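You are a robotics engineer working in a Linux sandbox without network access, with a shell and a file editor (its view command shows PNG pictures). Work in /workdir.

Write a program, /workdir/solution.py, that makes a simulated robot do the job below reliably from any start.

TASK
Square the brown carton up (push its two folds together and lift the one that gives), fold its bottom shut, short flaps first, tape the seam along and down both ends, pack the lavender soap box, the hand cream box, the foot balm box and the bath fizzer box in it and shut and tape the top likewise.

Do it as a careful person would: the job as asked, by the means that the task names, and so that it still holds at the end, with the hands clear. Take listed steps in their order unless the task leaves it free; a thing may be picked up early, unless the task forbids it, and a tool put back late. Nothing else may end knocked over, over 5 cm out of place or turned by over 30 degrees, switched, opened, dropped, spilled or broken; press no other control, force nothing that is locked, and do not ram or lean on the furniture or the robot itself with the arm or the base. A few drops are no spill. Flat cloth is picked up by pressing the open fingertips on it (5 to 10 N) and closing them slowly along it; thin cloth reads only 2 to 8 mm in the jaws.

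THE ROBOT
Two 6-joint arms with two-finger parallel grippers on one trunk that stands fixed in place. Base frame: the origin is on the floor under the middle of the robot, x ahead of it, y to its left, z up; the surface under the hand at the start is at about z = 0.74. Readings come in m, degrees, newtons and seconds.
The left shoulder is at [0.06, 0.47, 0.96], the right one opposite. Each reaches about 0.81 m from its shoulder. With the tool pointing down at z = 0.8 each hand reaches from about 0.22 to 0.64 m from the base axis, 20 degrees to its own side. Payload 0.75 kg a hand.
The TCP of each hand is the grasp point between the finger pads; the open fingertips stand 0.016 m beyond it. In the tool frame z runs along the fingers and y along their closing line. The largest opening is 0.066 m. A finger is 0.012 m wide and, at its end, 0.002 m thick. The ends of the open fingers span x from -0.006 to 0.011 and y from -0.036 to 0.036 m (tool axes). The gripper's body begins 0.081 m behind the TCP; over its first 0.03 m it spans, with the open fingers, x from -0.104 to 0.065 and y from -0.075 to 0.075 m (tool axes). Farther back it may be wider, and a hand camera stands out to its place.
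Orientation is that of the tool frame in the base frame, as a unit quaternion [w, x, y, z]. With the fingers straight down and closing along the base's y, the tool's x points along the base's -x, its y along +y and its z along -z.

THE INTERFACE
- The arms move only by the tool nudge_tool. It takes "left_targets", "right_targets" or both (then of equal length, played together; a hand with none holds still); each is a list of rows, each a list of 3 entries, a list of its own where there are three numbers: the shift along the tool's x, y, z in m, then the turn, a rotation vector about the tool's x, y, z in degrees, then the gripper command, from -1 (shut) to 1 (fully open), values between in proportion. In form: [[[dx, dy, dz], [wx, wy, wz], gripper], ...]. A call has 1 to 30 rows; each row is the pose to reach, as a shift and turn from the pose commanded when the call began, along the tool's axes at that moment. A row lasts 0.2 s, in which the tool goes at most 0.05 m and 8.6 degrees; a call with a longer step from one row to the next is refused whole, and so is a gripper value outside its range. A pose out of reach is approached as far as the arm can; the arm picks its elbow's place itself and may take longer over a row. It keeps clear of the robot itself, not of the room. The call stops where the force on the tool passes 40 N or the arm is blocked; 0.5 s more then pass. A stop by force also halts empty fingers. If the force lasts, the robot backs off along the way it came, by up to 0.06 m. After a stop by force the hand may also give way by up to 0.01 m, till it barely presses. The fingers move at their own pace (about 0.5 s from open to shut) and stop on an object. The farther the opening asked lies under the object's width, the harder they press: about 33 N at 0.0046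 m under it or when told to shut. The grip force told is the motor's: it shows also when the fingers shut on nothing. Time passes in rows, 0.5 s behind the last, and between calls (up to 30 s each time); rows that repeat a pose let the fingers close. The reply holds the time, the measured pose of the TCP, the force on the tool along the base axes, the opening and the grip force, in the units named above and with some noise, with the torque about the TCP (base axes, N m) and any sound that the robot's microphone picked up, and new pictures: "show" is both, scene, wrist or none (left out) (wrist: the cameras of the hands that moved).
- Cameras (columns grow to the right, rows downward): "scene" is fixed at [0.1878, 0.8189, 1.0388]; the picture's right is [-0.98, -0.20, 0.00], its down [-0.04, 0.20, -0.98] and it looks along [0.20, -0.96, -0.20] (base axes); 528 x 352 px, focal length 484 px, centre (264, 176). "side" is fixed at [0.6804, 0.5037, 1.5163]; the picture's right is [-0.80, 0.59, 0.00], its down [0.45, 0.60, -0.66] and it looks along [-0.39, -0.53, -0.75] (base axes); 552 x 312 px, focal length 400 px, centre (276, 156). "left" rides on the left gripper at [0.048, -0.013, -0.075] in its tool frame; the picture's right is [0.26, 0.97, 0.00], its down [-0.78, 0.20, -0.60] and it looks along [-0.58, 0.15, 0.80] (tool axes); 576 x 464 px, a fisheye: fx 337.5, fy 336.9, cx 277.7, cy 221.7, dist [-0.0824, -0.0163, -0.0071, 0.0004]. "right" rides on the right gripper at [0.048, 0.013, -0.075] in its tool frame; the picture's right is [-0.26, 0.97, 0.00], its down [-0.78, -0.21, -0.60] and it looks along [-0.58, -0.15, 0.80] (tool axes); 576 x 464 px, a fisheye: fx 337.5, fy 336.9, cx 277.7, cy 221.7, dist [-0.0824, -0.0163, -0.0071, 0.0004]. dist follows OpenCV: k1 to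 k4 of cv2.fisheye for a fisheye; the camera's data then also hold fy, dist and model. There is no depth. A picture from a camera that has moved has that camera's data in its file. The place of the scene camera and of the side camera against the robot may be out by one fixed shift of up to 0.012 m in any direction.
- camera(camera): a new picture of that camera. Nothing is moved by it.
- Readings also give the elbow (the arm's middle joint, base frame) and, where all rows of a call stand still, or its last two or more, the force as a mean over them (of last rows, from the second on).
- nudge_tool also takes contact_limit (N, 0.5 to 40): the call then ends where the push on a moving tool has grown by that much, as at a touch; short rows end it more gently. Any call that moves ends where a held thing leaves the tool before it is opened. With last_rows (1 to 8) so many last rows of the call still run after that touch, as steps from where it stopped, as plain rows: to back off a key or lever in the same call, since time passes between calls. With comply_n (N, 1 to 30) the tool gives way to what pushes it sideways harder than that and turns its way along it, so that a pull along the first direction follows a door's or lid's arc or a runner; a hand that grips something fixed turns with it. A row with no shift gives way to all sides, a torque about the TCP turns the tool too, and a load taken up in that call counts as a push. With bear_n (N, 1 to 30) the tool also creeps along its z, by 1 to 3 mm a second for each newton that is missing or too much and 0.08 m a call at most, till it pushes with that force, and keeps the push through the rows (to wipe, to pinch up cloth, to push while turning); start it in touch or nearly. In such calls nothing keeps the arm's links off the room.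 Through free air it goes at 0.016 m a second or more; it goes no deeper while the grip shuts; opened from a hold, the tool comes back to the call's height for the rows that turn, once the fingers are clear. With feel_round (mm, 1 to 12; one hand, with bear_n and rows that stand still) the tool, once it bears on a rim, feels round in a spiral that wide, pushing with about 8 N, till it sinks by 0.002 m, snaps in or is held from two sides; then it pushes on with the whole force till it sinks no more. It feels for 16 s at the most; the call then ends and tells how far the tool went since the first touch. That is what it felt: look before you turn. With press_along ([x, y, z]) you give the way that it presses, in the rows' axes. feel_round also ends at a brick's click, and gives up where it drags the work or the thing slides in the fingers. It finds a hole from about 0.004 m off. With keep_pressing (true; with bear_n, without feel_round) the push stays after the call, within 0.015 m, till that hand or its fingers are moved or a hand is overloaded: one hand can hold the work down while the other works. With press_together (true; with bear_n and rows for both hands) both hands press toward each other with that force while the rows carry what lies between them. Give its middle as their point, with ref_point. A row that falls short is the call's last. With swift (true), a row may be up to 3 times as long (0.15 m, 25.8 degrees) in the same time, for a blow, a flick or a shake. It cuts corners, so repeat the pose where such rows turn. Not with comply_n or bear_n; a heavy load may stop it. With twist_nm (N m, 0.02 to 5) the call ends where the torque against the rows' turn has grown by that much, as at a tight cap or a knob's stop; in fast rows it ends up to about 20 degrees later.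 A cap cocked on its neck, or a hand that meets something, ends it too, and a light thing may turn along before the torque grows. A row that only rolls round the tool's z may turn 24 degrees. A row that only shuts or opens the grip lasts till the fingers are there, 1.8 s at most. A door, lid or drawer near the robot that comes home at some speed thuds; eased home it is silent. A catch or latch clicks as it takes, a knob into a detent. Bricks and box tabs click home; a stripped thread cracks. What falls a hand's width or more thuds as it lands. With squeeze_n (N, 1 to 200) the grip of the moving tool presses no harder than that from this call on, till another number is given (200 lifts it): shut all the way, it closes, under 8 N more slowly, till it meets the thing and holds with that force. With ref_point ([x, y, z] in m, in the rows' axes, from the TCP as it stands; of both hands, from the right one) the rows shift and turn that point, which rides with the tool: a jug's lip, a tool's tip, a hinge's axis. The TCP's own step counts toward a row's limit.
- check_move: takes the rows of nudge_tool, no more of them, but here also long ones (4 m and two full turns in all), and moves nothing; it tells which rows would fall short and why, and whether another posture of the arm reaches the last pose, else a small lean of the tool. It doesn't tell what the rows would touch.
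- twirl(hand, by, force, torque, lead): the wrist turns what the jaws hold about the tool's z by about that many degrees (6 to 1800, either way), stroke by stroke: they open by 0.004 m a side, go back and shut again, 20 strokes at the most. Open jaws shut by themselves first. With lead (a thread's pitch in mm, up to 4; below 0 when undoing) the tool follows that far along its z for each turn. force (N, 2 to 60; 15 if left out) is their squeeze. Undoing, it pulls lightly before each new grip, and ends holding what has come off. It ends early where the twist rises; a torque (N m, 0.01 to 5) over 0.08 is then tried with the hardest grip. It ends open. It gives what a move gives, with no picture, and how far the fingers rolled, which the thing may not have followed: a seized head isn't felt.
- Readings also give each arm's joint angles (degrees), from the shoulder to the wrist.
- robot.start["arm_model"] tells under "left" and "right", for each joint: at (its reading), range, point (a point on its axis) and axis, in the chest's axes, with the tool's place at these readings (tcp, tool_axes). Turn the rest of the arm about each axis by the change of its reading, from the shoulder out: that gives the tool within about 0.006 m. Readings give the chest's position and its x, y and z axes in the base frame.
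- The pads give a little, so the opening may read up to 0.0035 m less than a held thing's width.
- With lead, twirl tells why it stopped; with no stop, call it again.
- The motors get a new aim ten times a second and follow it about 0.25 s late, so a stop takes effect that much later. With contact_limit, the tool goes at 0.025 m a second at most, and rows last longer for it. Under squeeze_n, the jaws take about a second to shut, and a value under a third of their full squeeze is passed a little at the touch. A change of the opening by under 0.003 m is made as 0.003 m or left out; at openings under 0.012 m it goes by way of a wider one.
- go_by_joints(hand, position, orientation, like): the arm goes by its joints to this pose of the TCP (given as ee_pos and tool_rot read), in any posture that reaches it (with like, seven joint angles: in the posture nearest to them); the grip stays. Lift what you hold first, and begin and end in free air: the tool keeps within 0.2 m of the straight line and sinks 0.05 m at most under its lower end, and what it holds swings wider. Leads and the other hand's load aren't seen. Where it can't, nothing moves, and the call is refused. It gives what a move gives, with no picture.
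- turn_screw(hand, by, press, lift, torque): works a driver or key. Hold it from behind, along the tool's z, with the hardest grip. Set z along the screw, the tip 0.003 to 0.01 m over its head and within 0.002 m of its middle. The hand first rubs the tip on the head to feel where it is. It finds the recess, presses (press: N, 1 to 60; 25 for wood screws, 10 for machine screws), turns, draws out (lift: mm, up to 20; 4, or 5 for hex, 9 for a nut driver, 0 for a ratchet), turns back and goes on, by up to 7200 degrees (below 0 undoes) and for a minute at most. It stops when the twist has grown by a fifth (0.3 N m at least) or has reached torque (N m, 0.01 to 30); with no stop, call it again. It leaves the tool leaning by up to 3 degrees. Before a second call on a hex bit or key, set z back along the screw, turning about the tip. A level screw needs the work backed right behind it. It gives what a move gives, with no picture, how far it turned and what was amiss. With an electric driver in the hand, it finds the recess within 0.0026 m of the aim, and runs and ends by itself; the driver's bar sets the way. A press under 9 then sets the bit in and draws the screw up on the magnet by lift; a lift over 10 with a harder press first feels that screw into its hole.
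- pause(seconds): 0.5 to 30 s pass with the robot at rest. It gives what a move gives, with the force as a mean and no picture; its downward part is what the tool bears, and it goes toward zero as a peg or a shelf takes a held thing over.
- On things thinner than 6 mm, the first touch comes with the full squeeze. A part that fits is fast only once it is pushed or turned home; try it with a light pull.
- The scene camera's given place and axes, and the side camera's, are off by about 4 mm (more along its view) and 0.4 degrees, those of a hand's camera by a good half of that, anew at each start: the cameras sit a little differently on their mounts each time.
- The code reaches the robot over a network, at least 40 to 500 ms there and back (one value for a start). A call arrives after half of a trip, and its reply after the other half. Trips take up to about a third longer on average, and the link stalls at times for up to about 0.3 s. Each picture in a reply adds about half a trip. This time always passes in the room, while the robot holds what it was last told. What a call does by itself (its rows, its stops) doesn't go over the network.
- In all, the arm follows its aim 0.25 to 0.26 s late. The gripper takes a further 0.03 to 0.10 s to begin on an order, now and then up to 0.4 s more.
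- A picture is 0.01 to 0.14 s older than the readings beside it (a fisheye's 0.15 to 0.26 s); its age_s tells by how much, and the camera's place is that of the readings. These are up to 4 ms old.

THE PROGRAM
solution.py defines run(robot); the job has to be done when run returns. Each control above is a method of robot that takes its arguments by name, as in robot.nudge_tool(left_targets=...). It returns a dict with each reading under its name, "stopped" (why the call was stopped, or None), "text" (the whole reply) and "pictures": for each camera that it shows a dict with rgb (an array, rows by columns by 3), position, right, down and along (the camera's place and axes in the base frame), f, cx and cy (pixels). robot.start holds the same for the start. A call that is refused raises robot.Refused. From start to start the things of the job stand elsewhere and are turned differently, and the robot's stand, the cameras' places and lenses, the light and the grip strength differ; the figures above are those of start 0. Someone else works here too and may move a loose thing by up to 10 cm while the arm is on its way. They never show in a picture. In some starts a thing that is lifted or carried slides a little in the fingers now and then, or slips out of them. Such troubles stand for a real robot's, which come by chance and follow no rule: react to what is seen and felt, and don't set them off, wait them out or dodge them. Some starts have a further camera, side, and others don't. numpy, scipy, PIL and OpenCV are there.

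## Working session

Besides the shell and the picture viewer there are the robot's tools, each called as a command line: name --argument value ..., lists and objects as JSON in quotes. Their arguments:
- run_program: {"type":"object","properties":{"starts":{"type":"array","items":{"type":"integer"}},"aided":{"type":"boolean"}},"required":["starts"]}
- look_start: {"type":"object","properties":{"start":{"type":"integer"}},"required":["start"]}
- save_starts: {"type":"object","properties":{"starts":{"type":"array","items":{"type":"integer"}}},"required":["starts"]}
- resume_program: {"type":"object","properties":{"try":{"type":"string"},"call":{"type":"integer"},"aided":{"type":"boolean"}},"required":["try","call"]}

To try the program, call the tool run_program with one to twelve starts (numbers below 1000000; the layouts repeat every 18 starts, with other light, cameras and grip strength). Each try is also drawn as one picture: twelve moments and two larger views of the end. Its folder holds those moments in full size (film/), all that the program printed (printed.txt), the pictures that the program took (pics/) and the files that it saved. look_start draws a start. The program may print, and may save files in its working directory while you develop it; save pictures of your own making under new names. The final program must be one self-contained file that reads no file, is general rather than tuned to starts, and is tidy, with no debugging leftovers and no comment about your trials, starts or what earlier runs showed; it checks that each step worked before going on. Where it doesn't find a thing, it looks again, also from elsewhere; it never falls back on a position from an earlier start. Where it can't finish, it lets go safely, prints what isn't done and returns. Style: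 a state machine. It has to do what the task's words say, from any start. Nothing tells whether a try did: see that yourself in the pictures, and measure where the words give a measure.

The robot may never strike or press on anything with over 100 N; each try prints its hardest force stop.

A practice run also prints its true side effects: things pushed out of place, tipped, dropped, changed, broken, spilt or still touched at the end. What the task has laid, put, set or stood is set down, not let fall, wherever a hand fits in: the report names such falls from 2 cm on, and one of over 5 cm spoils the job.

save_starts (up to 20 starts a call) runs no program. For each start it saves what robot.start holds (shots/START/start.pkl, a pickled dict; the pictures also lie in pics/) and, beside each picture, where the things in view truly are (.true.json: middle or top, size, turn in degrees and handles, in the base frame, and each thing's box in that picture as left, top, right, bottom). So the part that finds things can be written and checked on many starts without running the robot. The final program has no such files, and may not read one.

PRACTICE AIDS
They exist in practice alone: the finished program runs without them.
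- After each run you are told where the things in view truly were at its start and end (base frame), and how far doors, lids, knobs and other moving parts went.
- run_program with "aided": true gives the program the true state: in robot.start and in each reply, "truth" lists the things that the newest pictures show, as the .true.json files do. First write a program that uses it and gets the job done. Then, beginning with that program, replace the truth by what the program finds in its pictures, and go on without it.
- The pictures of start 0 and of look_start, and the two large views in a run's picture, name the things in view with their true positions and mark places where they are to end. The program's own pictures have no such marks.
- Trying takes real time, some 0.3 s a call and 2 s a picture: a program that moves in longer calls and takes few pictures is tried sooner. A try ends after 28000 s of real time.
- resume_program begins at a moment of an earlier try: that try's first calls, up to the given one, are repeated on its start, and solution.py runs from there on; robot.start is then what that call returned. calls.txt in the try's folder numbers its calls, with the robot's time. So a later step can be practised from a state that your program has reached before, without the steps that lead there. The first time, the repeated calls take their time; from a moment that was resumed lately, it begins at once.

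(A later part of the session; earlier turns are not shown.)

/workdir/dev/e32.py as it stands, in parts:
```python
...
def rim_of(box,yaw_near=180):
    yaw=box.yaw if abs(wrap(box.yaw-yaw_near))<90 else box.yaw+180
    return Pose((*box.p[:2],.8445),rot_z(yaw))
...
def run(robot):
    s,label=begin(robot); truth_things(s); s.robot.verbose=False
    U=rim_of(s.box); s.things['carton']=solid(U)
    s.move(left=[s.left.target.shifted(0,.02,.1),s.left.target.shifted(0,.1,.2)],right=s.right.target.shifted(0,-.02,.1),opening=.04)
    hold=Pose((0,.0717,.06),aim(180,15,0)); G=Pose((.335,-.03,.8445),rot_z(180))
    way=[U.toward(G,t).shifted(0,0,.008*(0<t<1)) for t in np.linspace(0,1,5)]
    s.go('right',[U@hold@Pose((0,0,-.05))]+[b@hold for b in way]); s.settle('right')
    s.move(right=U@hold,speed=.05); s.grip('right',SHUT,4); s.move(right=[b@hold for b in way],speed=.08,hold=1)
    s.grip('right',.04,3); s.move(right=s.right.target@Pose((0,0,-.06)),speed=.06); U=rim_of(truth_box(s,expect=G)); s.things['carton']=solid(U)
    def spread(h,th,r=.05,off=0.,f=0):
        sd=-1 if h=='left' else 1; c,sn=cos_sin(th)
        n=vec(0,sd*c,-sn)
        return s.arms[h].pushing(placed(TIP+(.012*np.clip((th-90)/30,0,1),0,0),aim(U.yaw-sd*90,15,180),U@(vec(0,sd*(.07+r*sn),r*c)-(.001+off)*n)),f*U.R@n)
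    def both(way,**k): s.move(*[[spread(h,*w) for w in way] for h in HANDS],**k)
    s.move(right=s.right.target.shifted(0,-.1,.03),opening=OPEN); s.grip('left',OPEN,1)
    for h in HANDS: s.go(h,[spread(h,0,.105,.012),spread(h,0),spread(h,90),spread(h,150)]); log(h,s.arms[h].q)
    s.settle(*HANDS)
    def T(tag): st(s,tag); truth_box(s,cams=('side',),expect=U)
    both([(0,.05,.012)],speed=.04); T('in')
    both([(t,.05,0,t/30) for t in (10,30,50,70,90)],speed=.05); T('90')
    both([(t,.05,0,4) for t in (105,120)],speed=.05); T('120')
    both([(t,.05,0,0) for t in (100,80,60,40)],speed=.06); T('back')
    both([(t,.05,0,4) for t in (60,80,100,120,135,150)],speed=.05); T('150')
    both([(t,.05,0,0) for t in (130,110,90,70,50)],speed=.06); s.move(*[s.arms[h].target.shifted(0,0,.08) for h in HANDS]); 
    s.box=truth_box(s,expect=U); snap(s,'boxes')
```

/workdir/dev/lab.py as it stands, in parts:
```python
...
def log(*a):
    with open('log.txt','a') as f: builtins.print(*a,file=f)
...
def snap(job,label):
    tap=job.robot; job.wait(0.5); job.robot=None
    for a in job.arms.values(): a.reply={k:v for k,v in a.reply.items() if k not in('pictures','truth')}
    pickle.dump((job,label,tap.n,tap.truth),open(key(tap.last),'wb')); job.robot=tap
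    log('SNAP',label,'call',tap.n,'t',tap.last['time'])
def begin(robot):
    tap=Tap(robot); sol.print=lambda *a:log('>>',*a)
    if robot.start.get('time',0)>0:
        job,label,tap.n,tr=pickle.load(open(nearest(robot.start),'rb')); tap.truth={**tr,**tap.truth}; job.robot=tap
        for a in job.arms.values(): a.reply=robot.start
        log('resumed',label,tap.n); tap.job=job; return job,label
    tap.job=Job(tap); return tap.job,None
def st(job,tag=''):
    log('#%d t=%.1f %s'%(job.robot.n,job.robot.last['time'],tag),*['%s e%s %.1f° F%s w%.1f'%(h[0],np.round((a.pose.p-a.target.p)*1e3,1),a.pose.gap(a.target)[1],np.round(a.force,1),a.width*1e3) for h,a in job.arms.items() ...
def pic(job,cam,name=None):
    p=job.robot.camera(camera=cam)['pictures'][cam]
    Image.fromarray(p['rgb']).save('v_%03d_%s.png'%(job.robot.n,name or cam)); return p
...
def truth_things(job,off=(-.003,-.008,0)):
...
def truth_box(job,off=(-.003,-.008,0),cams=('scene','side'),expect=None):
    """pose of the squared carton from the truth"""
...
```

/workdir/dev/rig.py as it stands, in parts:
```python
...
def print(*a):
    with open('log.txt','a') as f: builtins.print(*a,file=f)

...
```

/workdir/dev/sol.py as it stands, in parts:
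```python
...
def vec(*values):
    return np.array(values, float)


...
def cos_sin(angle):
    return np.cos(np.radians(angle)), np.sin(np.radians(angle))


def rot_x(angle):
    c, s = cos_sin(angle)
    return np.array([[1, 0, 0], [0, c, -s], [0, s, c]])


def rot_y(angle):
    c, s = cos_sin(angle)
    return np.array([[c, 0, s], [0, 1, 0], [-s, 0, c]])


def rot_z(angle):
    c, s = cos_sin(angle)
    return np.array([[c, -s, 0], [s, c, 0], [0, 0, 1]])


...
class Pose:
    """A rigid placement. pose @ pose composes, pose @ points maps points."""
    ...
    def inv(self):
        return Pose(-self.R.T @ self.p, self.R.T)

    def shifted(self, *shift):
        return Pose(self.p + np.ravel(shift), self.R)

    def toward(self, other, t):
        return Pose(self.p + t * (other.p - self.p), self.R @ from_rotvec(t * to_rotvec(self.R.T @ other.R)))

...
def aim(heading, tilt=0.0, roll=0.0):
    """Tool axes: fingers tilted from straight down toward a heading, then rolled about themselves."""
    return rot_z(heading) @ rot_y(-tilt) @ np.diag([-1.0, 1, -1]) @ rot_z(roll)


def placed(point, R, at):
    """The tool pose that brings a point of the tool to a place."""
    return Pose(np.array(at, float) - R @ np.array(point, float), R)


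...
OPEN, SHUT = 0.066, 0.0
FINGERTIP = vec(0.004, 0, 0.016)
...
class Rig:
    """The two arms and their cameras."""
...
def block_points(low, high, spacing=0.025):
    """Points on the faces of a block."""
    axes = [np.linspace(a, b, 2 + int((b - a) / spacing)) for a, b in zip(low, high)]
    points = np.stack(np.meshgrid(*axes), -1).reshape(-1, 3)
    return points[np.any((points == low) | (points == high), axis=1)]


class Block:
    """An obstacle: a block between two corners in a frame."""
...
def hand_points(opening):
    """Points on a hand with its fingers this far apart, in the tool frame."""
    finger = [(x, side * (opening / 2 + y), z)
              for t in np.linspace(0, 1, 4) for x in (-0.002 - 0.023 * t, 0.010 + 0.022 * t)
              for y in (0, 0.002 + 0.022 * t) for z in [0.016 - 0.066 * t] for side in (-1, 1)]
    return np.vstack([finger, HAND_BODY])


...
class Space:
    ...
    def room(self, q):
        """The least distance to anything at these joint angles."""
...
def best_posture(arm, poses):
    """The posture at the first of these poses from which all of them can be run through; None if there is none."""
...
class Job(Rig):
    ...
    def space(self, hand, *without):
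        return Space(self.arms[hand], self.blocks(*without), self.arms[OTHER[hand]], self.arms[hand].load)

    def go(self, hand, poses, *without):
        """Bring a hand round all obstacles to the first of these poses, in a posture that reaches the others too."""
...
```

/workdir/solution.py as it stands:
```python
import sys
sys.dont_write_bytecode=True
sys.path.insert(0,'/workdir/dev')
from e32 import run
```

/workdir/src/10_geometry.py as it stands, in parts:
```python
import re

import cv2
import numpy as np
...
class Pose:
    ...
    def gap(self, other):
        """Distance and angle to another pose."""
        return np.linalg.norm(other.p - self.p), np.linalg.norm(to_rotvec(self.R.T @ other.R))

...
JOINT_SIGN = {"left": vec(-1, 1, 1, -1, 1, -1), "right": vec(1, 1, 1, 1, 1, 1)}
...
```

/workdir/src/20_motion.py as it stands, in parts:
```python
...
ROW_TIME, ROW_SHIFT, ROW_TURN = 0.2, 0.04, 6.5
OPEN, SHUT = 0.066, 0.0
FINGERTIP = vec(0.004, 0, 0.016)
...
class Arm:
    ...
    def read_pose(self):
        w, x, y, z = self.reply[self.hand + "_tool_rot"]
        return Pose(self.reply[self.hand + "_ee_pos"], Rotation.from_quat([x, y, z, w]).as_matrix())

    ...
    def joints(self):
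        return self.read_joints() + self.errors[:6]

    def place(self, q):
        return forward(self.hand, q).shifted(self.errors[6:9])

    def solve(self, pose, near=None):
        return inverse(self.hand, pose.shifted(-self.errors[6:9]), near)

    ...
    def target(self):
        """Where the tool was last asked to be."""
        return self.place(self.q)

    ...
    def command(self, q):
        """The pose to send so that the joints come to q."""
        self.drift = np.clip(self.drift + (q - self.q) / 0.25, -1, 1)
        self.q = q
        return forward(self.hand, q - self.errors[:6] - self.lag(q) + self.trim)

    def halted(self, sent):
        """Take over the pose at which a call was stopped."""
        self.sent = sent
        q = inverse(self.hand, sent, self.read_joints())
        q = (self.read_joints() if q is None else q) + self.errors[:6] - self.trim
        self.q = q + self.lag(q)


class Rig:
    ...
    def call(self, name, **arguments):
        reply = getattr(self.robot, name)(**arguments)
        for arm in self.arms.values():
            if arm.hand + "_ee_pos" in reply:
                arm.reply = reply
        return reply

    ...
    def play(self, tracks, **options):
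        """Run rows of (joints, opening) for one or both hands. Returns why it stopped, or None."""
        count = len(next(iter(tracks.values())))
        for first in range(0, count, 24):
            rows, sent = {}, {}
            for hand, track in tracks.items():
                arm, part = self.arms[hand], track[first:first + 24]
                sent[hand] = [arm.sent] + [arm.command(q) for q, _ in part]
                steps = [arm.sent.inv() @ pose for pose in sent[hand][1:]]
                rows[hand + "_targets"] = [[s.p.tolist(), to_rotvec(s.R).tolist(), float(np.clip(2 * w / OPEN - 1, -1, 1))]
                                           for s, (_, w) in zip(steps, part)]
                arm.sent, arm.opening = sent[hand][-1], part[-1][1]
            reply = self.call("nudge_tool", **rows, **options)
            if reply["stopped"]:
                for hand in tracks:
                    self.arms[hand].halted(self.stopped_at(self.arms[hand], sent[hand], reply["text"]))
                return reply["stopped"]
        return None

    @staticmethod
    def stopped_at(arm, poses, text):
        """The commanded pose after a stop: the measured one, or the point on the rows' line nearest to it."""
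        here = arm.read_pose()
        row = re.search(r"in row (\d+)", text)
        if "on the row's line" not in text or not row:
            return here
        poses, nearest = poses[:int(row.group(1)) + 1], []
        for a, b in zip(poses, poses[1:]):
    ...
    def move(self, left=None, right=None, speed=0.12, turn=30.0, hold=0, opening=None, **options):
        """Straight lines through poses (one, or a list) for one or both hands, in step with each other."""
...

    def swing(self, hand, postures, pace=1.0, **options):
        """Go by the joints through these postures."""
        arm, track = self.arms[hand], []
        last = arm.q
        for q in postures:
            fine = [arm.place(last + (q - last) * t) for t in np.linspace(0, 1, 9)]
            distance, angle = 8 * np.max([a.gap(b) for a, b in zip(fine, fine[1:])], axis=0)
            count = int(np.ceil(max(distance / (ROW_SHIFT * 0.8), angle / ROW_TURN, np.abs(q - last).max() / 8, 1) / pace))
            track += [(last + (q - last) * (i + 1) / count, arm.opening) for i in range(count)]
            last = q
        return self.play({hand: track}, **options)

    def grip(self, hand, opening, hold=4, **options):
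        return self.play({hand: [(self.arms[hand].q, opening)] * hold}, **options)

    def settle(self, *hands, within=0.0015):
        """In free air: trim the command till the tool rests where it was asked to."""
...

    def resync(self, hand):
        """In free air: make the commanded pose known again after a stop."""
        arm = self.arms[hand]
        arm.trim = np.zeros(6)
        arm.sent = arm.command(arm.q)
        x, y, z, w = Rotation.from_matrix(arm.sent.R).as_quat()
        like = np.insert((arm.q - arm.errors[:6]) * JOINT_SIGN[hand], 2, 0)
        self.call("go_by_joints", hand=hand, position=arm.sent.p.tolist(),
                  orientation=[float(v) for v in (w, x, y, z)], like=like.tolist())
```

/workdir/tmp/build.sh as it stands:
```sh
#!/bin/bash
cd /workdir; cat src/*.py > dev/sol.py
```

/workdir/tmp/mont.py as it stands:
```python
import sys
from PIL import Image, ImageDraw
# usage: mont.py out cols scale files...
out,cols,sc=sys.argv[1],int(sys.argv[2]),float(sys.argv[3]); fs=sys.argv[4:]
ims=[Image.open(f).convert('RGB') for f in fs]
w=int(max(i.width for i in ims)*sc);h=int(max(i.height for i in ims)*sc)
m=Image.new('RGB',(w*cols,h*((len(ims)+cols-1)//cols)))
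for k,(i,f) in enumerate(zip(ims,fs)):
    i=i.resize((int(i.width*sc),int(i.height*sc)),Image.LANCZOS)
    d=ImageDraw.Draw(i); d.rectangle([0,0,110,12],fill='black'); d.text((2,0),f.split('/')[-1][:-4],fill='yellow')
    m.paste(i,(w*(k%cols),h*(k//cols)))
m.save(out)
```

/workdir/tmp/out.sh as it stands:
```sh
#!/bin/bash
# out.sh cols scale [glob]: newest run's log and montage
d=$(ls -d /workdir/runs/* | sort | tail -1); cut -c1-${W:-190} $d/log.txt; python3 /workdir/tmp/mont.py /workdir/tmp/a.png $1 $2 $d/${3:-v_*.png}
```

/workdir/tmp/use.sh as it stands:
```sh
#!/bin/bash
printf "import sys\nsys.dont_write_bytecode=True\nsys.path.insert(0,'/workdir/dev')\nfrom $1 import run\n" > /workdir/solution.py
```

resume_program --try "046_start1" --call 348 --aided true

```text
start 1: the program ran to its end; ended at 732 s after 37 calls; force stops 1, the hardest at 40 N; side effects: none; picture: runs/047_start1/film.png
truly, at the start (base frame, m): brown carton middle [0.446, -0.038, 0.742], turned -105.0 degrees; lavender soap box middle [0.355, 0.338, 0.759], turned -62.0 degrees; brown carton inside top [0.403, -0.027, 0.813], turned -105.0 degrees; hand cream box middle [0.432, 0.373, 0.761], turned -62.0 degrees; foot balm box middle [0.416, 0.214, 0.758], turned -62.0 degrees; bath fizzer box middle [0.494, 0.247, 0.769], turned -62.0 degrees; brown carton left bottom flap middle [0.374, 0.012, 0.748], turned to 0.0 degrees (shut 90.0, open 0.0); brown carton front bottom flap middle [0.362, -0.016, 0.742], turned to 0.0 degrees (shut 90.0, open 0.0); brown carton left wall middle [0.454, -0.009, 0.748], turned to 2.0 degrees (shut 90.0, open 0.0); brown carton back bottom flap middle [0.327, -0.152, 0.751], turned to 0.0 degrees (shut 90.0, open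 0.0); brown carton back wall middle [0.41, -0.174, 0.751], turned to 178.0 degrees (shut 90.0, open 0.0); brown carton right bottom flap middle [0.323, -0.182, 0.744], turned to -0.0 degrees (shut 90.0, open 0.0); brown carton left top flap middle [0.533, -0.03, 0.748], turned to 0.0 degrees (shut 90.0, open 0.0); brown carton front top flap middle [0.529, -0.06, 0.742], turned to 0.0 degrees (shut 90.0, open 0.0); brown carton right wall middle [0.402, -0.203, 0.744], turned to 2.0 degrees (shut 90.0, open 0.0); brown carton back top flap middle [0.494, -0.196, 0.751], turned to 0.0 degrees (shut 90.0, open 0.0)
truly, at the end (base frame, m): brown carton middle [0.421, 0.098, 0.792], turned -1.0 degrees; lavender soap box middle [0.355, 0.338, 0.759], turned -62.0 degrees; brown carton inside top [0.42, 0.026, 0.748], turned -1.0 degrees; hand cream box middle [0.432, 0.373, 0.761], turned -62.0 degrees; foot balm box middle [0.416, 0.214, 0.758], turned -62.0 degrees; bath fizzer box middle [0.494, 0.247, 0.769], turned -62.0 degrees; brown carton front top flap middle [0.421, 0.098, 0.879], turned to -1.2 degrees (shut 90.0, open 0.0); brown carton back top flap middle [0.421, -0.045, 0.879], turned to 1.3 degrees (shut 90.0, open 0.0); brown carton left top flap middle [0.32, 0.028, 0.875], turned to 0.2 degrees (shut 90.0, open 0.0); brown carton right top flap middle [0.523, 0.024, 0.875], turned to -0.2 degrees (shut 90.0, open 0.0); brown carton back wall middle [0.421, -0.046, 0.792], turned to 91.1 degrees (shut 90.0, open 0.0); brown carton left wall middle [0.319, 0.028, 0.792], turned to 88.9 degrees (shut 90.0, open 0.0); brown carton right wall middle [0.523, 0.024, 0.792], turned to 88.9 degrees (shut 90.0, open 0.0); brown carton left bottom flap middle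 [0.355, 0.028, 0.751], turned to 98.4 degrees (shut 90.0, open 0.0); brown carton front bottom flap middle [0.421, 0.062, 0.742], turned to 90.8 degrees (shut 90.0, open 0.0); brown carton right bottom flap middle [0.488, 0.024, 0.749], turned to 95.4 degrees (shut 90.0, open 0.0)
truly, parts that move: brown carton left bottom flap turns from 90 (shut) to 0 (open) degrees: 0 at the start, 0 to 102.1 on the way, 98.4 at the end; brown carton front bottom flap turns from 90 (shut) to 0 (open) degrees: 0 at the start, 0 to 91 on the way, 90.8 at the end; brown carton left wall turns from 90 (shut) to 0 (open) degrees: 2 at the start, 2 to 88.9 on the way, 88.9 at the end; brown carton back bottom flap turns from 90 (shut) to 0 (open) degrees: 0 at the start, 0 to 90.6 on the way, 90.6 at the end; brown carton back wall turns from 90 (shut) to 0 (open) degrees: 178 at the start, 91.1 to 178 on the way, 91.1 at the end; brown carton right bottom flap turns from 90 (shut) to 0 (open) degrees: -0 at the start, -0 to 98.5 on the way, 95.4 at the end; brown carton left top flap turns from 90 (shut) to 0 (open) degrees: 0 at the start, 0 to 0.2 on the way, 0.2 at the end; brown carton front top flap turns from 90 (shut) to 0 (open) degrees: 0 at the start, -1.2 to 1.7 on the way, -1.2 at the end
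```

```bash
cd /workdir && W=170 tmp/out.sh 3 0.7
```

```text
resumed pack 348
   box#361 [ 0.416 -0.051  0.792] yaw -0.9 up [-0.  0.  1.] rms 0.9 bbf=90 btf=1 bw=91 fbf=90 ftf=1 lbf=99 ltf=0 lw=88 rbf=95 rtf=0 rw=88
left [ -50.065   38.797   50.349   -9.907   79.546 -138.344]
right [ 39.846  26.21   72.608  11.926  71.642 127.911]
#371 t=712.4 in l e[ 0.3 -0.3  2.6] 0.5° F[0.5 0.  2.7] w66.0 r e[129.4 -70.6  83.3] 115.1° F[-4.7 -2.5  0.5] w66.0
   box#372 [ 0.416 -0.051  0.792] yaw -0.9 up [-0.  0.  1.] rms 0.9 bbf=90 btf=1 bw=91 fbf=90 ftf=0 lbf=99 ltf=0 lw=88 rbf=95 rtf=0 rw=88
#373 t=715.0 90 l e[  0.3 -18.2  34.8] 0.3° F[ 6.6 -6.7 -1.7] w66.0 r e[150.8 -10.4 168. ] 115.5° F[-4.7 -1.6 -1.6] w66.0
   box#374 [ 0.416 -0.029  0.811] yaw -0.4 up [-0.002 -0.305  0.952] rms 1.0 bbf=90 btf=1 bw=91 fbf=90 ftf=0 lbf=99 ltf=0 lw=88 rbf=95 rtf=0 rw=88
#375 t=717.1 120 l e[  4.3 -18.9  50.4] 1.4° F[ 0.6 -0.9  3.2] w66.0 r e[176.    2.8 182.5] 115.5° F[-6. -3. -1.] w66.0
   box#376 [ 0.416 -0.026  0.814] yaw -0.4 up [-0.002 -0.35   0.937] rms 1.0 bbf=90 btf=1 bw=91 fbf=90 ftf=0 lbf=98 ltf=0 lw=88 rbf=95 rtf=0 rw=88
#377 t=720.0 back l e[  1.1 -15.6  48.6] 1.6° F[-4.3  5.  -2.5] w66.0 r e[102.2 -55.6 117.9] 116.6° F[6.5 1.8 0.5] w66.0
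   box#378 [ 0.416 -0.008  0.792] yaw -0.6 up [-0.001  0.002  1.   ] rms 0.9 btf=1 bw=91 fbf=90 ftf=0 lbf=98 ltf=0 lw=88 rbf=95 rtf=0 rw=88
#379 t=724.0 150 l e[  2.  -19.7  49.7] 1.4° F[-4.2  4.8  0.2] w66.0 r e[174.9  -5.2 179.3] 115.6° F[-0.4  0.4  1.8] w66.0
   box#380 [ 0.416 -0.003  0.794] yaw -0.6 up [-0.003 -0.027  1.   ] rms 1.0 bbf=90 btf=1 bw=91 fbf=90 ftf=-1 lbf=98 ltf=0 lw=88 rtf=0 rw=88
   box#384 [0.418 0.018 0.792] yaw -0.8 up [-0.001  0.003  1.   ] rms 1.1 btf=1 bw=91 fbf=90 ftf=-1 lbf=98 ltf=0 lw=88 rbf=95 rtf=0 rw=88
SNAP boxes call 385 t 731.5
```

View /workdir/tmp/a.png

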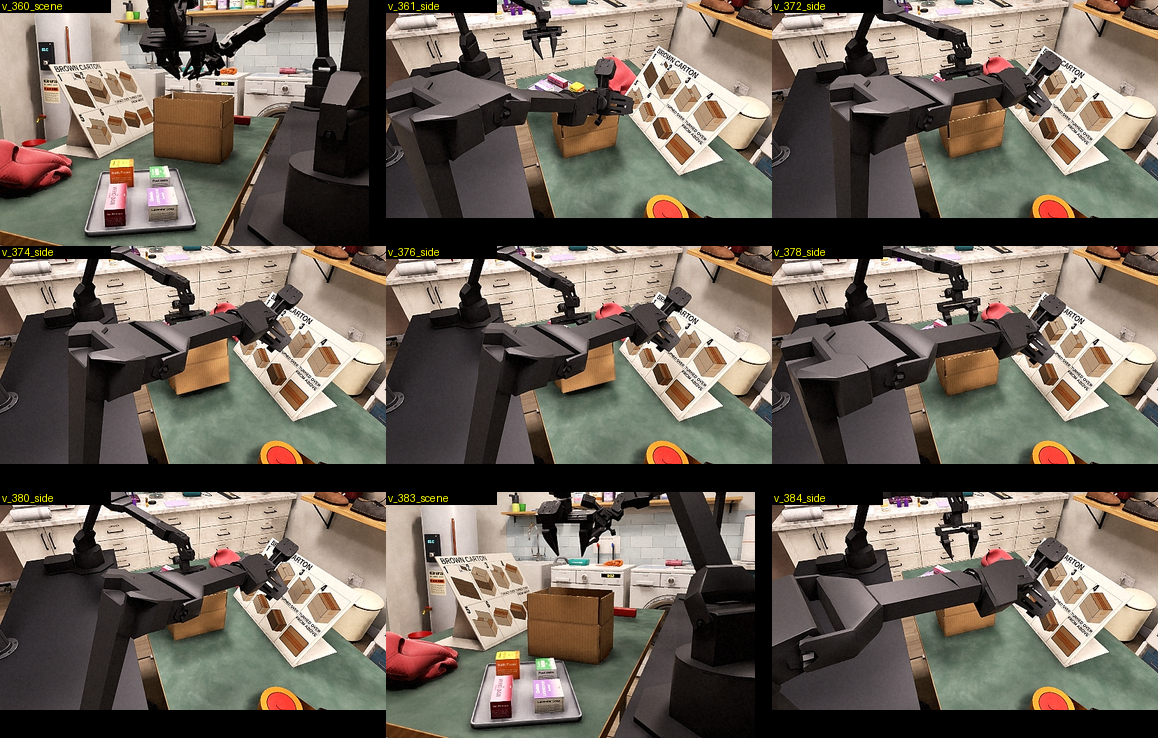

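```bash
cd /workdir && tail -40 runs/047_start1/calls.txt | head -8 | cut -c1-400; awk '$2==1' runs/047_start1/rec.txt | head -8 | cut -c1-120; ls runs/047_start1
```

```text
346 669.4 s camera
347 669.9 s camera
348 671.4 s pause
349 674.4 s nudge_tool
350 677.8 s nudge_tool
351 679.0 s nudge_tool
352 680.2 s nudge_tool
353 681.4 s nudge_tool
349 1 19.881 14.688 124.785 -97.199 -47.738 53.829 20.325 14.611 124.256 -97.761 -47.651 54.652 3.9 2.4 -3.1 -0.1 -0.07 
350 1 47.708 22.85 81.406 -7.988 71.322 55.663 31.1 13.2 106.2 -77.3 -1.0 73.4 -2.8 -2.9 1.1 0.16 0.03 0.14
351 1 50.491 25.271 77.721 -5.834 73.681 53.594 34.8 13.2 107.7 -81.7 1.7 76.1 -0.7 -0.9 0.3 0.11 0.07 0.12
352 1 50.491 25.271 77.721 -5.834 73.681 53.594 34.8 13.2 107.7 -81.9 1.8 76.1 -0.4 -0.4 1.1 0.1 0.05 0.09
353 1 50.491 25.271 77.721 -5.834 73.681 53.594 34.761 13.093 107.915 -82.154 1.667 76.241 0.4 -0.8 0.2 0.11 0.04 0.1
354 1 50.491 25.271 77.721 -5.834 73.681 53.594 34.8 13.3 107.8 -82.3 1.8 76.4 -1.3 -0.1 0.8 0.04 0.04 0.1
355 1 49.197 29.634 80.596 -6.561 66.44 54.183 34.665 23.008 97.839 -74.055 2.169 68.842 -4.6 -2.0 2.6 -0.14 0.0 -0.13
356 1 49.197 29.634 80.596 -6.561 66.44 54.183 34.6 23.2 97.6 -73.3 2.2 68.3 -3.9 -0.9 2.0 -0.14 -0.1 -0.12
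calls.txt
film
film.png
log.txt
pics
printed.txt
rec.txt
solution.py
v_360_scene.png
v_361_side.png
v_372_side.png
v_374_side.png
v_376_side.png
v_378_side.png
v_380_side.png
v_383_scene.png
v_384_side.png
```

```bash
cd /workdir && python3 - <<'E'
import re
p='src/20_motion.py'; s=open(p).read()
old=s[s.index('            reply = self.call("nudge_tool"'):s.index('    @staticmethod')]
new='''            reply = self.call("nudge_tool", **rows, **options)
            stopped = reply["stopped"]
            if not stopped and any(self.arms[hand].astray() for hand in tracks):
                stopped = "a row fell short"
            if stopped:
                for hand in tracks:
                    self.arms[hand].halted(self.stopped_at(self.arms[hand], sent[hand], reply["text"]))
                return stopped
        return None

'''
s=s.replace(old,new)
s=s.replace('''    def halted(self, sent):''','''    def astray(self):
        """Whether the tool is farther from its command than soft joints can explain."""
        distance, angle = self.read_pose().gap(self.sent)
        return distance > 0.07 or angle > 14

    def halted(self, sent):''')
old=s[s.index('    def swing('):s.index('    def grip(')]
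new='''    def swing(self, hand, postures, pace=1.0):
        """Go by the joints through these postures. Rows cannot be trusted near a straight wrist, so that is skipped."""
        arm, track = self.arms[hand], []
        last = arm.q
        for q in postures:
            fine = [arm.place(last + (q - last) * t) for t in np.linspace(0, 1, 9)]
            distance, angle = 8 * np.max([a.gap(b) for a, b in zip(fine, fine[1:])], axis=0)
            count = int(np.ceil(max(distance / (ROW_SHIFT * 0.8), angle / ROW_TURN, np.abs(q - last).max() / 8, 1) / pace))
            track += [last + (q - last) * (i + 1) / count for i in range(count)]
            last = q
        for straight, part in groupby(track, lambda q: abs(q[4] - arm.errors[4]) < STRAIGHT_WRIST):
            part = list(part)
            stopped = (self.jump(hand, part[-1]) if straight or abs(arm.q[4] - arm.errors[4]) < 4
                       else self.play({hand: [(q, arm.opening) for q in part]}))
            if stopped:
                return stopped
        return None

'''
s=s.replace(old,new)
old=s[s.index('    def resync('):]
new='''    def jump(self, hand, q):
        """In free air: let the robot go to a posture near by. This also makes the commanded pose known again."""
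        arm = self.arms[hand]
        arm.trim = np.zeros(6)
        arm.sent = arm.command(q)
        x, y, z, w = Rotation.from_matrix(arm.sent.R).as_quat()
        like = np.insert((q - arm.errors[:6]) * JOINT_SIGN[hand], 2, 0)
        reply = self.call("go_by_joints", hand=hand, position=arm.sent.p.tolist(),
                          orientation=[float(v) for v in (w, x, y, z)], like=like.tolist())
        if reply["stopped"] or np.abs(arm.joints() - q).max() > 10:
            arm.halted(arm.read_pose())
            return reply["stopped"] or "the arm took another posture"
        return None
'''
s=s.replace(old,new)
s=s.replace('OPEN, SHUT = 0.066, 0.0','STRAIGHT_WRIST = 14\nOPEN, SHUT = 0.066, 0.0')
open(p,'w').write(s)
p='src/10_geometry.py'; s=open(p).read(); s=s.replace('import re\n','import re\nfrom itertools import groupby\n'); open(p,'w').write(s)
E
tmp/build.sh; sed -i 's/; s.robot.verbose=False//' dev/e32.py; python3 dev/fake.py e32 671.4
```

```text
dry run ok, 48 s
```

resume_program --try "046_start1" --call 348 --aided true

```text
start 1: the program ran to its end; ended at 736 s after 36 calls; force stops 0; side effects: none; picture: runs/048_start1/film.png
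truly, at the start (base frame, m): brown carton middle [0.446, -0.038, 0.742], turned -105.0 degrees; lavender soap box middle [0.355, 0.338, 0.759], turned -62.0 degrees; brown carton inside top [0.403, -0.027, 0.813], turned -105.0 degrees; hand cream box middle [0.432, 0.373, 0.761], turned -62.0 degrees; foot balm box middle [0.416, 0.214, 0.758], turned -62.0 degrees; bath fizzer box middle [0.494, 0.247, 0.769], turned -62.0 degrees; brown carton left bottom flap middle [0.374, 0.012, 0.748], turned to 0.0 degrees (shut 90.0, open 0.0); brown carton front bottom flap middle [0.362, -0.016, 0.742], turned to 0.0 degrees (shut 90.0, open 0.0); brown carton left wall middle [0.454, -0.009, 0.748], turned to 2.0 degrees (shut 90.0, open 0.0); brown carton back bottom flap middle [0.327, -0.152, 0.751], turned to 0.0 degrees (shut 90.0, open 0.0); brown carton back wall middle [0.41, -0.174, 0.751], turned to 178.0 degrees (shut 90.0, open 0.0); brown carton right bottom flap middle [0.323, -0.182, 0.744], turned to -0.0 degrees (shut 90.0, open 0.0); brown carton left top flap middle [0.533, -0.03, 0.748], turned to 0.0 degrees (shut 90.0, open 0.0); brown carton front top flap middle [0.529, -0.06, 0.742], turned to 0.0 degrees (shut 90.0, open 0.0); brown carton right wall middle [0.402, -0.203, 0.744], turned to 2.0 degrees (shut 90.0, open 0.0); brown carton back top flap middle [0.494, -0.196, 0.751], turned to 0.0 degrees (shut 90.0, open 0.0)
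truly, at the end (base frame, m): brown carton middle [0.337, 0.053, 0.792], turned 1.0 degrees; lavender soap box middle [0.355, 0.338, 0.759], turned -62.0 degrees; brown carton inside top [0.338, -0.019, 0.748], turned 1.0 degrees; hand cream box middle [0.432, 0.373, 0.761], turned -62.0 degrees; foot balm box middle [0.416, 0.214, 0.758], turned -62.0 degrees; bath fizzer box middle [0.494, 0.247, 0.769], turned -62.0 degrees; brown carton back top flap middle [0.342, -0.126, 0.849], turned to -80.6 degrees (shut 90.0, open 0.0); brown carton front top flap middle [0.337, 0.088, 0.85], turned to -78.4 degrees (shut 90.0, open 0.0); brown carton left top flap middle [0.238, -0.021, 0.875], turned to 0.2 degrees (shut 90.0, open 0.0); brown carton right top flap middle [0.441, -0.018, 0.875], turned to -0.2 degrees (shut 90.0, open 0.0); brown carton back wall middle [0.342, -0.091, 0.792], turned to 91.1 degrees (shut 90.0, open 0.0); brown carton left wall middle [0.237, -0.021, 0.792], turned to 88.9 degrees (shut 90.0, open 0.0); brown carton right wall middle [0.441, -0.018, 0.792], turned to 88.9 degrees (shut 90.0, open 0.0); brown carton back bottom flap middle [0.341, -0.055, 0.742], turned to 90.6 degrees (shut 90.0, open 0.0); brown carton front bottom flap middle [0.338, 0.017, 0.742], turned to 90.8 degrees (shut 90.0, open 0.0); brown carton left bottom flap middle [0.273, -0.019, 0.751], turned to 97.9 degrees (shut 90.0, open 0.0)
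truly, parts that move: brown carton left bottom flap turns from 90 (shut) to 0 (open) degrees: 0 at the start, 0 to 98.6 on the way, 97.9 at the end; brown carton front bottom flap turns from 90 (shut) to 0 (open) degrees: 0 at the start, 0 to 90.8 on the way, 90.8 at the end; brown carton left wall turns from 90 (shut) to 0 (open) degrees: 2 at the start, 2 to 88.9 on the way, 88.9 at the end; brown carton back bottom flap turns from 90 (shut) to 0 (open) degrees: 0 at the start, 0 to 90.6 on the way, 90.6 at the end; brown carton back wall turns from 90 (shut) to 0 (open) degrees: 178 at the start, 91.1 to 178 on the way, 91.1 at the end; brown carton right bottom flap turns from 90 (shut) to 0 (open) degrees: -0 at the start, -0 to 95.6 on the way, 95.6 at the end; brown carton left top flap turns from 90 (shut) to 0 (open) degrees: 0 at the start, 0 to 0.2 on the way, 0.2 at the end; brown carton front top flap turns from 90 (shut) to 0 (open) degrees: 0 at the start, -146.6 to 1.5 on the way, -78.4 at the end
```

```bash
cd /workdir && W=230 tmp/out.sh 3 0.7
```

```text
resumed pack 348
   box#360 [ 0.339 -0.032  0.792] yaw 0.3 up [-0. -0.  1.] rms 1.0 bbf=90 btf=0 bw=91 fbf=90 ftf=1 ltf=0 lw=88 rtf=0 rw=88
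left [ -55.927   23.862   75.615   -8.924   68.214 -143.761]
right [ 47.918  18.145  85.294  11.021  65.759 134.076]
#370 t=715.8 in l e[ 0.5  0.1 11.2] 1.4° F[-0.1 -0.5  2.2] w66.0 r e[-1.9 -0.4  4. ] 0.1° F[0.1 0.7 3.9] w65.6
   box#371 [ 0.339 -0.033  0.793] yaw 0.3 up [0.    0.005 1.   ] rms 1.0 bbf=90 btf=0 bw=91 fbf=90 ftf=1 ltf=0 lw=88 rtf=0 rw=88
#372 t=719.3 90 l e[-2.6 -4.4 15.7] 2.2° F[ 0.4 -1.7  7.9] w66.0 r e[-2.9  6.4  8.8] 0.8° F[0.2 2.5 7. ] w65.6
   box#373 [ 0.335 -0.032  0.792] yaw 1.0 up [-0.003  0.001  1.   ] rms 1.0 bbf=90 btf=-85 bw=91 fbf=90 ftf=-74 lbf=98 ltf=0 lw=88 rtf=0 rw=88
#374 t=721.6 120 l e[ 0.1 -5.5 16.5] 2.3° F[ 0.  -2.8  8.2] w66.0 r e[-0.4  6.1  5.7] 1.5° F[0.3 1.4 7.8] w65.3
   box#375 [ 0.335 -0.032  0.792] yaw 1.0 up [-0.003  0.001  1.   ] rms 1.0 bbf=90 btf=-123 bw=91 fbf=90 ftf=-107 lbf=98 ltf=0 lw=88 rtf=0 rw=88
#376 t=724.5 back l e[-0.4  4.6  4.1] 0.8° F[-2.5  2.4 -0.8] w66.0 r e[-3.8 -2.8 -3.8] 0.8° F[-0.2 -0.1 -1.6] w65.6
   box#377 [ 0.337 -0.029  0.792] yaw 0.7 up [0. 0. 1.] rms 1.0 bbf=90 btf=-65 bw=91 fbf=90 ftf=-56 lbf=98 ltf=0 lw=88 rbf=95 rtf=0 rw=88
#378 t=728.6 150 l e[ 4.4  6.  10. ] 1.1° F[-3.2  7.8  4.7] w66.0 r e[ 1.7 -2.8  2.8] 0.2° F[-3.2 -5.1  6.3] w65.3
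   box#379 [ 0.337 -0.03   0.792] yaw 1.0 up [-0.003  0.001  1.   ] rms 1.0 bbf=90 btf=-150 bw=91 fbf=90 ftf=-146 lbf=98 ltf=0 lw=88 rtf=0 rw=88
   box#383 [ 0.336 -0.027  0.792] yaw 1.2 up [0. 0. 1.] rms 1.1 bbf=90 btf=-80 bw=91 fbf=90 ftf=-78 lbf=97 ltf=0 lw=88 rbf=95 rtf=0 rw=88
SNAP boxes call 384 t 736.0
```

```bash
cd /workdir
cat > dev/e33.py <<'E'
from lab import *
from e32 import rim_of
FLOOR=-.0955
# name: size, place x, y, yaw, lean about length, lean about closing axis, grip depth
ITEMS={'hand cream box':((.115,.036,.034),0,-.044,0,8,10,.016),'lavender soap box':((.082,.054,.03),-.056,.02,90,-20,7,.015),
       'foot balm box':((.072,.044,.028),.057,.021,90,20,7,.015),'bath fizzer box':((.052,.052,.05),.003,.021,90,0,7,.017)}
def grasp(n): 
    size,*_,mu,d=ITEMS[n]; return placed(FINGERTIP,aim(0)@rot_y(-mu),(0,0,size[2]/2-d))
def seat(n,gap=.002):
    size,x,y,yaw,lam,*_=ITEMS[n]; c,sn=cos_sin(lam); R=rot_z(yaw)@rot_x(-lam)
    edge=np.sign(lam)*size[1]/2
    return placed((0,edge,-size[2]/2),R,vec(x,y,FLOOR+gap)+rot_z(yaw)@vec(0,edge,0))
def open_carton(U,a=-78):
    B=[Block(U,(sx*.1-.002,-.074,-.11),(sx*.1+.002,.074,.067)) for sx in (-1,1)]
    for k in (0,180):
        W=U@Pose(R=rot_z(k)); B+=[Block(W,(-.1,.068,-.11),(.1,.0735,.0035)),Block(W@Pose((0,.07,0),rot_x(a)),(-.1,-.002,0),(.1,.0035,.07))]
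    return B
if __name__=='__main__':
    body=np.vstack([block_points(*c,.002) for c in (((-0.017, -0.075, -0.1), (0.026, 0.075, -0.07)), ((0.03, -0.022, -0.085), (0.065, 0.022, -0.065)),((-0.104, -0.03, -0.125), (-0.05, 0.03, -0.083)), ((-0.035, -0.035, -0.2), (0.035, 0.035, -0.1)))])
    B=open_carton(Pose()); done=[]
    for n,(size,x,y,yaw,*_) in ITEMS.items():
        T=seat(n)@grasp(n); pts=np.vstack([body,hand_points(size[1]+.01)]); h=np.array(size)/2
        print(n,T.p,'hand',[round(1e3*min(b.distance(T.shifted(0,0,z)@pts) for z in (0,.02,.04,.06,.08))) for b in B+done],'box',[round(1e3*min(b.distance(seat(n).shifted(0,0,z)@block_points(-h,h,.002)) for z in (0,.02,.05,.09))) for b in B+done])
        done.append(Block(Pose((x,y,FLOOR+h[2]),rot_z(yaw)),-h,h))
def run(robot):
    s,label=begin(robot); truth_things(s); l=s.left
    U=rim_of(s.box); s.things['carton']=[Block(U,(-.104,-.074,-.2),(.104,.074,.07)),Block(U,(-.104,-.14,-.005),(.104,.14,.02))]
    s.go('right',Pose((.33,-.3,1.02),aim(0)))
    for n in ITEMS:
        t=s.robot.truth[n]; size=ITEMS[n][0]; opts=[]
        for k in range(0,360,90 if 'fizz' in n else 180):
            T=Pose(np.array(t['centre'])+(-.003,-.008,0),rot_z(t['yaw']+k))@grasp(n); q=best_posture(l,[T.shifted(0,0,.06),T])
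            if q is not None: opts.append((abs(q[5]-l.solve(U@seat(n)@grasp(n))[5]),T))
        T=min(opts,key=lambda o:o[0])[1]; s.grip('left',OPEN,1)
        s.go('left',[T.shifted(0,0,.05),T]); s.settle('left'); s.move(left=T,speed=.05); s.settle('left'); pic(s,'left'); s.grip('left',SHUT,7,squeeze_n=12); st(s,'gripped'); log(s.robot.last['left_gripper_force'])
        del s.things[n]; h=np.array(size)/2; l.load=grasp(n).inv()@block_points(-h,h)
        s.move(left=T.shifted(0,0,.08),speed=.08); P=U@seat(n)@grasp(n)
        s.go('left',[P.shifted(0,0,.19),P]); s.move(left=P.shifted(0,0,.03),speed=.08); s.settle('left'); pic(s,'left')
        s.move(left=P,speed=.03,hold=1); st(s,'down'); s.grip('left',size[1]+.01,3); l.load=np.zeros((0,3))
        s.move(left=P.shifted(0,0,.17),speed=.08); pic(s,'left'); t=s.robot.truth[n]; log(n,1e3*(U.inv()@(np.array(t['centre'])+(-.003,-.008,0))),t['yaw'],t['tilt'])
        U=rim_of(truth_box(s,cams=('side',),expect=U))
    s.box=truth_box(s,expect=U); snap(s,'packed')
E
cd dev && python3 e33.py; cd ..; tmp/use.sh e33; python3 dev/fake.py e33 736.0
```

```text
hand cream box [ 0.001 -0.039 -0.057] hand [20, 9, 23, 24, -3, -2] box [40, 40, 89, 92, 6, 8]
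lavender soap box [-0.044  0.022 -0.055] hand [7, 37, 15, 12, 16, 18, 24] box [18, 117, 7, 9, 47, 49, 5]
foot balm box [ 0.046  0.023 -0.058] hand [38, 5, 12, 9, 16, 18, 24, 30] box [123, 22, 11, 13, 53, 55, 11, 54]
bath fizzer box [ 0.003  0.023 -0.044] hand [26, 20, 27, 29, 21, 23, 38, 4, 6] box [75, 69, 21, 23, 63, 65, 21, 6, 6]Traceback (most recent call last):
  File "/workdir/dev/fake.py", line 52, in <module>
    f=Fake(sys.argv[2]); t0=f.r['time']; m.run(f); print('dry run ok, %.0f s'%(f.r['time']-t0))
                                         ~~~~~^^^
  File "/workdir/dev/e33.py", line 38, in run
    s.go('left',[P.shifted(0,0,.19),P]); s.move(left=P.shifted(0,0,.03),speed=.08); s.settle('left'); pic(s,'left')
    ~~~~^^^^^^^^^^^^^^^^^^^^^^^^^^^^^^^
  File "/workdir/dev/sol.py", line 817, in go
    raise Trouble(f"the {hand} hand finds no way to {np.round(poses[0].p, 3)}")
sol.Trouble: the left hand finds no way to [0.334 0.012 0.978]
```

```bash
cd /workdir && sed -i "s/0,-.044,0,8,10,.016/0,-.044,0,18,10,.016/; s/.057,.021,90,20,7/.056,.021,90,21,7/; s/-.056,.02,90,-20,7/-.056,.02,90,-21,7/; s/(.052,.052,.05),.003,.021,90,0,7,.017/(.052,.052,.05),.0025,.021,90,0,7,.016/; s/P.shifted(0,0,.19)/P.shifted(0,0,.145)/; s/P.shifted(0,0,.17)/P.shifted(0,0,.13)/; s/s.things\['carton'\]=\[Block(U,(-.104,-.074,-.2),(.104,.074,.07)),Block(U,(-.104,-.14,-.005),(.104,.14,.02))\]/s.things['carton']=open_carton(U)+[Block(U,(-.104,-.074,-.2),(.104,.074,0))]/" dev/e33.py && cd dev && python3 e33.py; cd ..; python3 dev/fake.py e33 736.0
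```

```text
hand cream box [ 0.001 -0.032 -0.055] hand [20, 9, 2, 4, 4, 6] box [40, 40, 83, 86, 8, 11]
lavender soap box [-0.043  0.022 -0.055] hand [9, 35, 14, 12, 16, 18, 24] box [19, 116, 7, 9, 47, 49, 5]
foot balm box [ 0.044  0.023 -0.058] hand [36, 8, 11, 8, 16, 18, 24, 28] box [122, 23, 11, 13, 53, 55, 11, 53]
bath fizzer box [ 0.003  0.023 -0.043] hand [26, 21, 27, 29, 21, 23, 38, 5, 7] box [75, 70, 21, 23, 63, 65, 21, 6, 6]Traceback (most recent call last):
  File "/workdir/dev/fake.py", line 52, in <module>
    f=Fake(sys.argv[2]); t0=f.r['time']; m.run(f); print('dry run ok, %.0f s'%(f.r['time']-t0))
                                         ~~~~~^^^
  File "/workdir/dev/e33.py", line 38, in run
    s.go('left',[P.shifted(0,0,.145),P]); s.move(left=P.shifted(0,0,.03),speed=.08); s.settle('left'); pic(s,'left')
    ~~~~^^^^^^^^^^^^^^^^^^^^^^^^^^^^^^^^
  File "/workdir/dev/sol.py", line 817, in go
    raise Trouble(f"the {hand} hand finds no way to {np.round(poses[0].p, 3)}")
sol.Trouble: the left hand finds no way to [0.334 0.005 0.934]
```

```bash
cd /workdir && python3 - <<'E'
p='dev/e33.py'; s=open(p).read()
s=s.replace("0,-.044,0,18,10,.016","0,-.044,0,15,10,.012")
s=s.replace("    U=rim_of(s.box); s.things['carton']=","""    U=rim_of(s.box,0); s.things['carton']=open_carton(U)
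    hold=Pose((-.1017,0,.057),aim(-90,20,0)); G=Pose((.32,.005,.8445)); s.go('right',Pose((.33,-.3,1.02),aim(0))); s.grip('left',.04,1)
    way=[U.toward(G,t).shifted(0,0,.008*(0<t<1)) for t in np.linspace(0,1,4)]
    s.go('left',[U@hold@Pose((0,0,-.05))]+[b@hold for b in way]); s.settle('left')
    s.move(left=U@hold,speed=.05); s.grip('left',SHUT,4); s.move(left=[b@hold for b in way],speed=.08,hold=1)
    s.grip('left',.04,3); s.move(left=s.left.target@Pose((0,0,-.06)),speed=.06); U=rim_of(truth_box(s,expect=G,cams=('side',)),0)
    s.things['carton']=""").replace("    s.go('right',Pose((.33,-.3,1.02),aim(0)))\n    for n","    for n")
s=s.replace("cams=('side',),expect=U))","cams=('side',),expect=U),0)").replace("shifted(0,0,.145)","shifted(0,0,.135)")
s=s.replace("opts.append((abs(q[5]-l.solve(U@seat(n)@grasp(n))[5]),T))","opts.append((abs(q[5]-l.solve(U@seat(n)@grasp(n))[5])+999*(s.space('left',n).room(l.solve(T,q))<.008),T)); log(n,s.space('left',n).room(l.solve(T,q)))")
open(p,'w').write(s)
E
cd dev && python3 e33.py | head -1; cd ..; python3 dev/fake.py e33 736.0; grep -v '^#' /tmp/fake/log.txt | cut -c1-100
```

```text
hand cream box [ 0.001 -0.033 -0.052] hand [20, 9, 9, 11, 0, 2] box [40, 40, 85, 88, 7, 10]
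resumed boxes 384
hand cream box 0.012958110933998573
hand cream box 0.012958110933998351
0.0
hand cream box [109.  360.  -83.5] -62.0 0
lavender soap box 0.006268783939569205
lavender soap box 0.0062687839395693164
0.0
lavender soap box [ 32.  325.  -85.5] -62.0 0
foot balm box 0.0037056088377689384
foot balm box -0.0006916525147820343
0.0Traceback (most recent call last):
  File "/workdir/dev/fake.py", line 52, in <module>
    f=Fake(sys.argv[2]); t0=f.r['time']; m.run(f); print('dry run ok, %.0f s'%(f.r['time']-t0))
                                         ~~~~~^^^
  File "/workdir/dev/e33.py", line 43, in run
    s.go('left',[P.shifted(0,0,.135),P]); s.move(left=P.shifted(0,0,.03),speed=.08); s.settle('left'); pic(s,'left')
    ~~~~^^^^^^^^^^^^^^^^^^^^^^^^^^^^^^^^
  File "/workdir/dev/sol.py", line 817, in go
    raise Trouble(f"the {hand} hand finds no way to {np.round(poses[0].p, 3)}")
sol.Trouble: the left hand finds no way to [0.364 0.028 0.921]
```

```bash
cd /workdir && sed -i "s/0,-.044,0,15,10,.012/0,-.044,0,17,10,.012/; s/def seat(n,gap=.002)/def seat(n,gap=.003)/; s/s.grip('left',size\[1\]+.01,3)/s.grip('left',size[1]+.008,3)/; s/P=U@seat(n)@grasp(n)$/P=U@seat(n)@grasp(n); q=best_posture(l,[P.shifted(0,0,.135),P]); log(l.q,q,s.space('left').room(l.q),s.space('left').room(q))/" dev/e33.py && python3 dev/fake.py e33 736.0 2>&1 | tail -1; grep '^\[' /tmp/fake/log.txt | cut -c1-160
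```

```text
sol.Trouble: the left hand finds no way to [0.364 0.028 0.922]
[ -19.951   17.116  106.849    7.455   63.688 -141.706] [-64.193  28.863  75.485   2.139  56.099 -66.579] 0.06366958242136593 0.04049999999999995
[ -28.964    7.81   122.27     4.603   55.884 -149.745] [ -59.598   41.433   54.671  -14.443  100.66  -148.882] 0.07200000000000006 0.0185866569691511
[ -39.065   26.752   92.582    2.954   67.145 -158.367] [ -64.854   35.069   66.743 -157.416  -76.725   18.881] 0.02001939874286756 0.022922461234123087
```

```bash
cd /workdir && sed -i "s/G=Pose((.32,.005,.8445))/G=Pose((.31,-.01,.8445),rot_z(20))/; s/expect=G,cams=('side',)),0)/expect=G,cams=('side',)),180)/; s/cams=('side',),expect=U),0)/cams=('side',),expect=U),180)/" dev/e33.py && python3 dev/fake.py e33 736.0 2>&1 | tail -1; grep -v '^#' /tmp/fake/log.txt | cut -c1-160
```

```text
dry run ok, 121 s
resumed boxes 384
hand cream box 0.012958110933998573
hand cream box 0.012958110933998351
0.0
[-12.516   9.854 117.942 -10.547  46.156  56.399] [-60.707  48.64   40.172  -7.606 109.369  96.418] 0.06366958242136586 0.04049999999999995
hand cream box [-240.081 -311.684  -83.5  ] -62.0 0
lavender soap box 0.006268783939569205
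lavender soap box 0.0062687839395693164
0.0
[-24.197   2.14  130.092  -6.36   42.403  42.3  ] [-66.815  38.437  60.069  21.257  73.922  -0.102] 0.07200000000000029 0.018586656969151044
lavender soap box [-155.754 -305.131  -85.5  ] -62.0 0
foot balm box 0.004268783939569093
foot balm box 0.0011635870228465517
0.0
[-36.626  20.227 103.562  -3.912  49.946  27.728] [-60.921  40.308  57.413 -22.161  79.157  11.4  ] 0.04714052929212317 0.022922461234123115
foot balm box [-170.665 -167.746  -86.5  ] -62.0 0
bath fizzer box 0.025268783939569224
bath fizzer box 0.025268783939569224
bath fizzer box 0.025268783939569335
bath fizzer box 0.025268783939569113
0.0
[-27.455  26.27   88.892  -4.617  59.146  36.717] [-64.066  38.542  55.156  -0.735  79.34    6.026] 0.07199999999999984 0.04249999999999976
bath fizzer box [-255.247 -172.078  -75.5  ] -62.0 0
```

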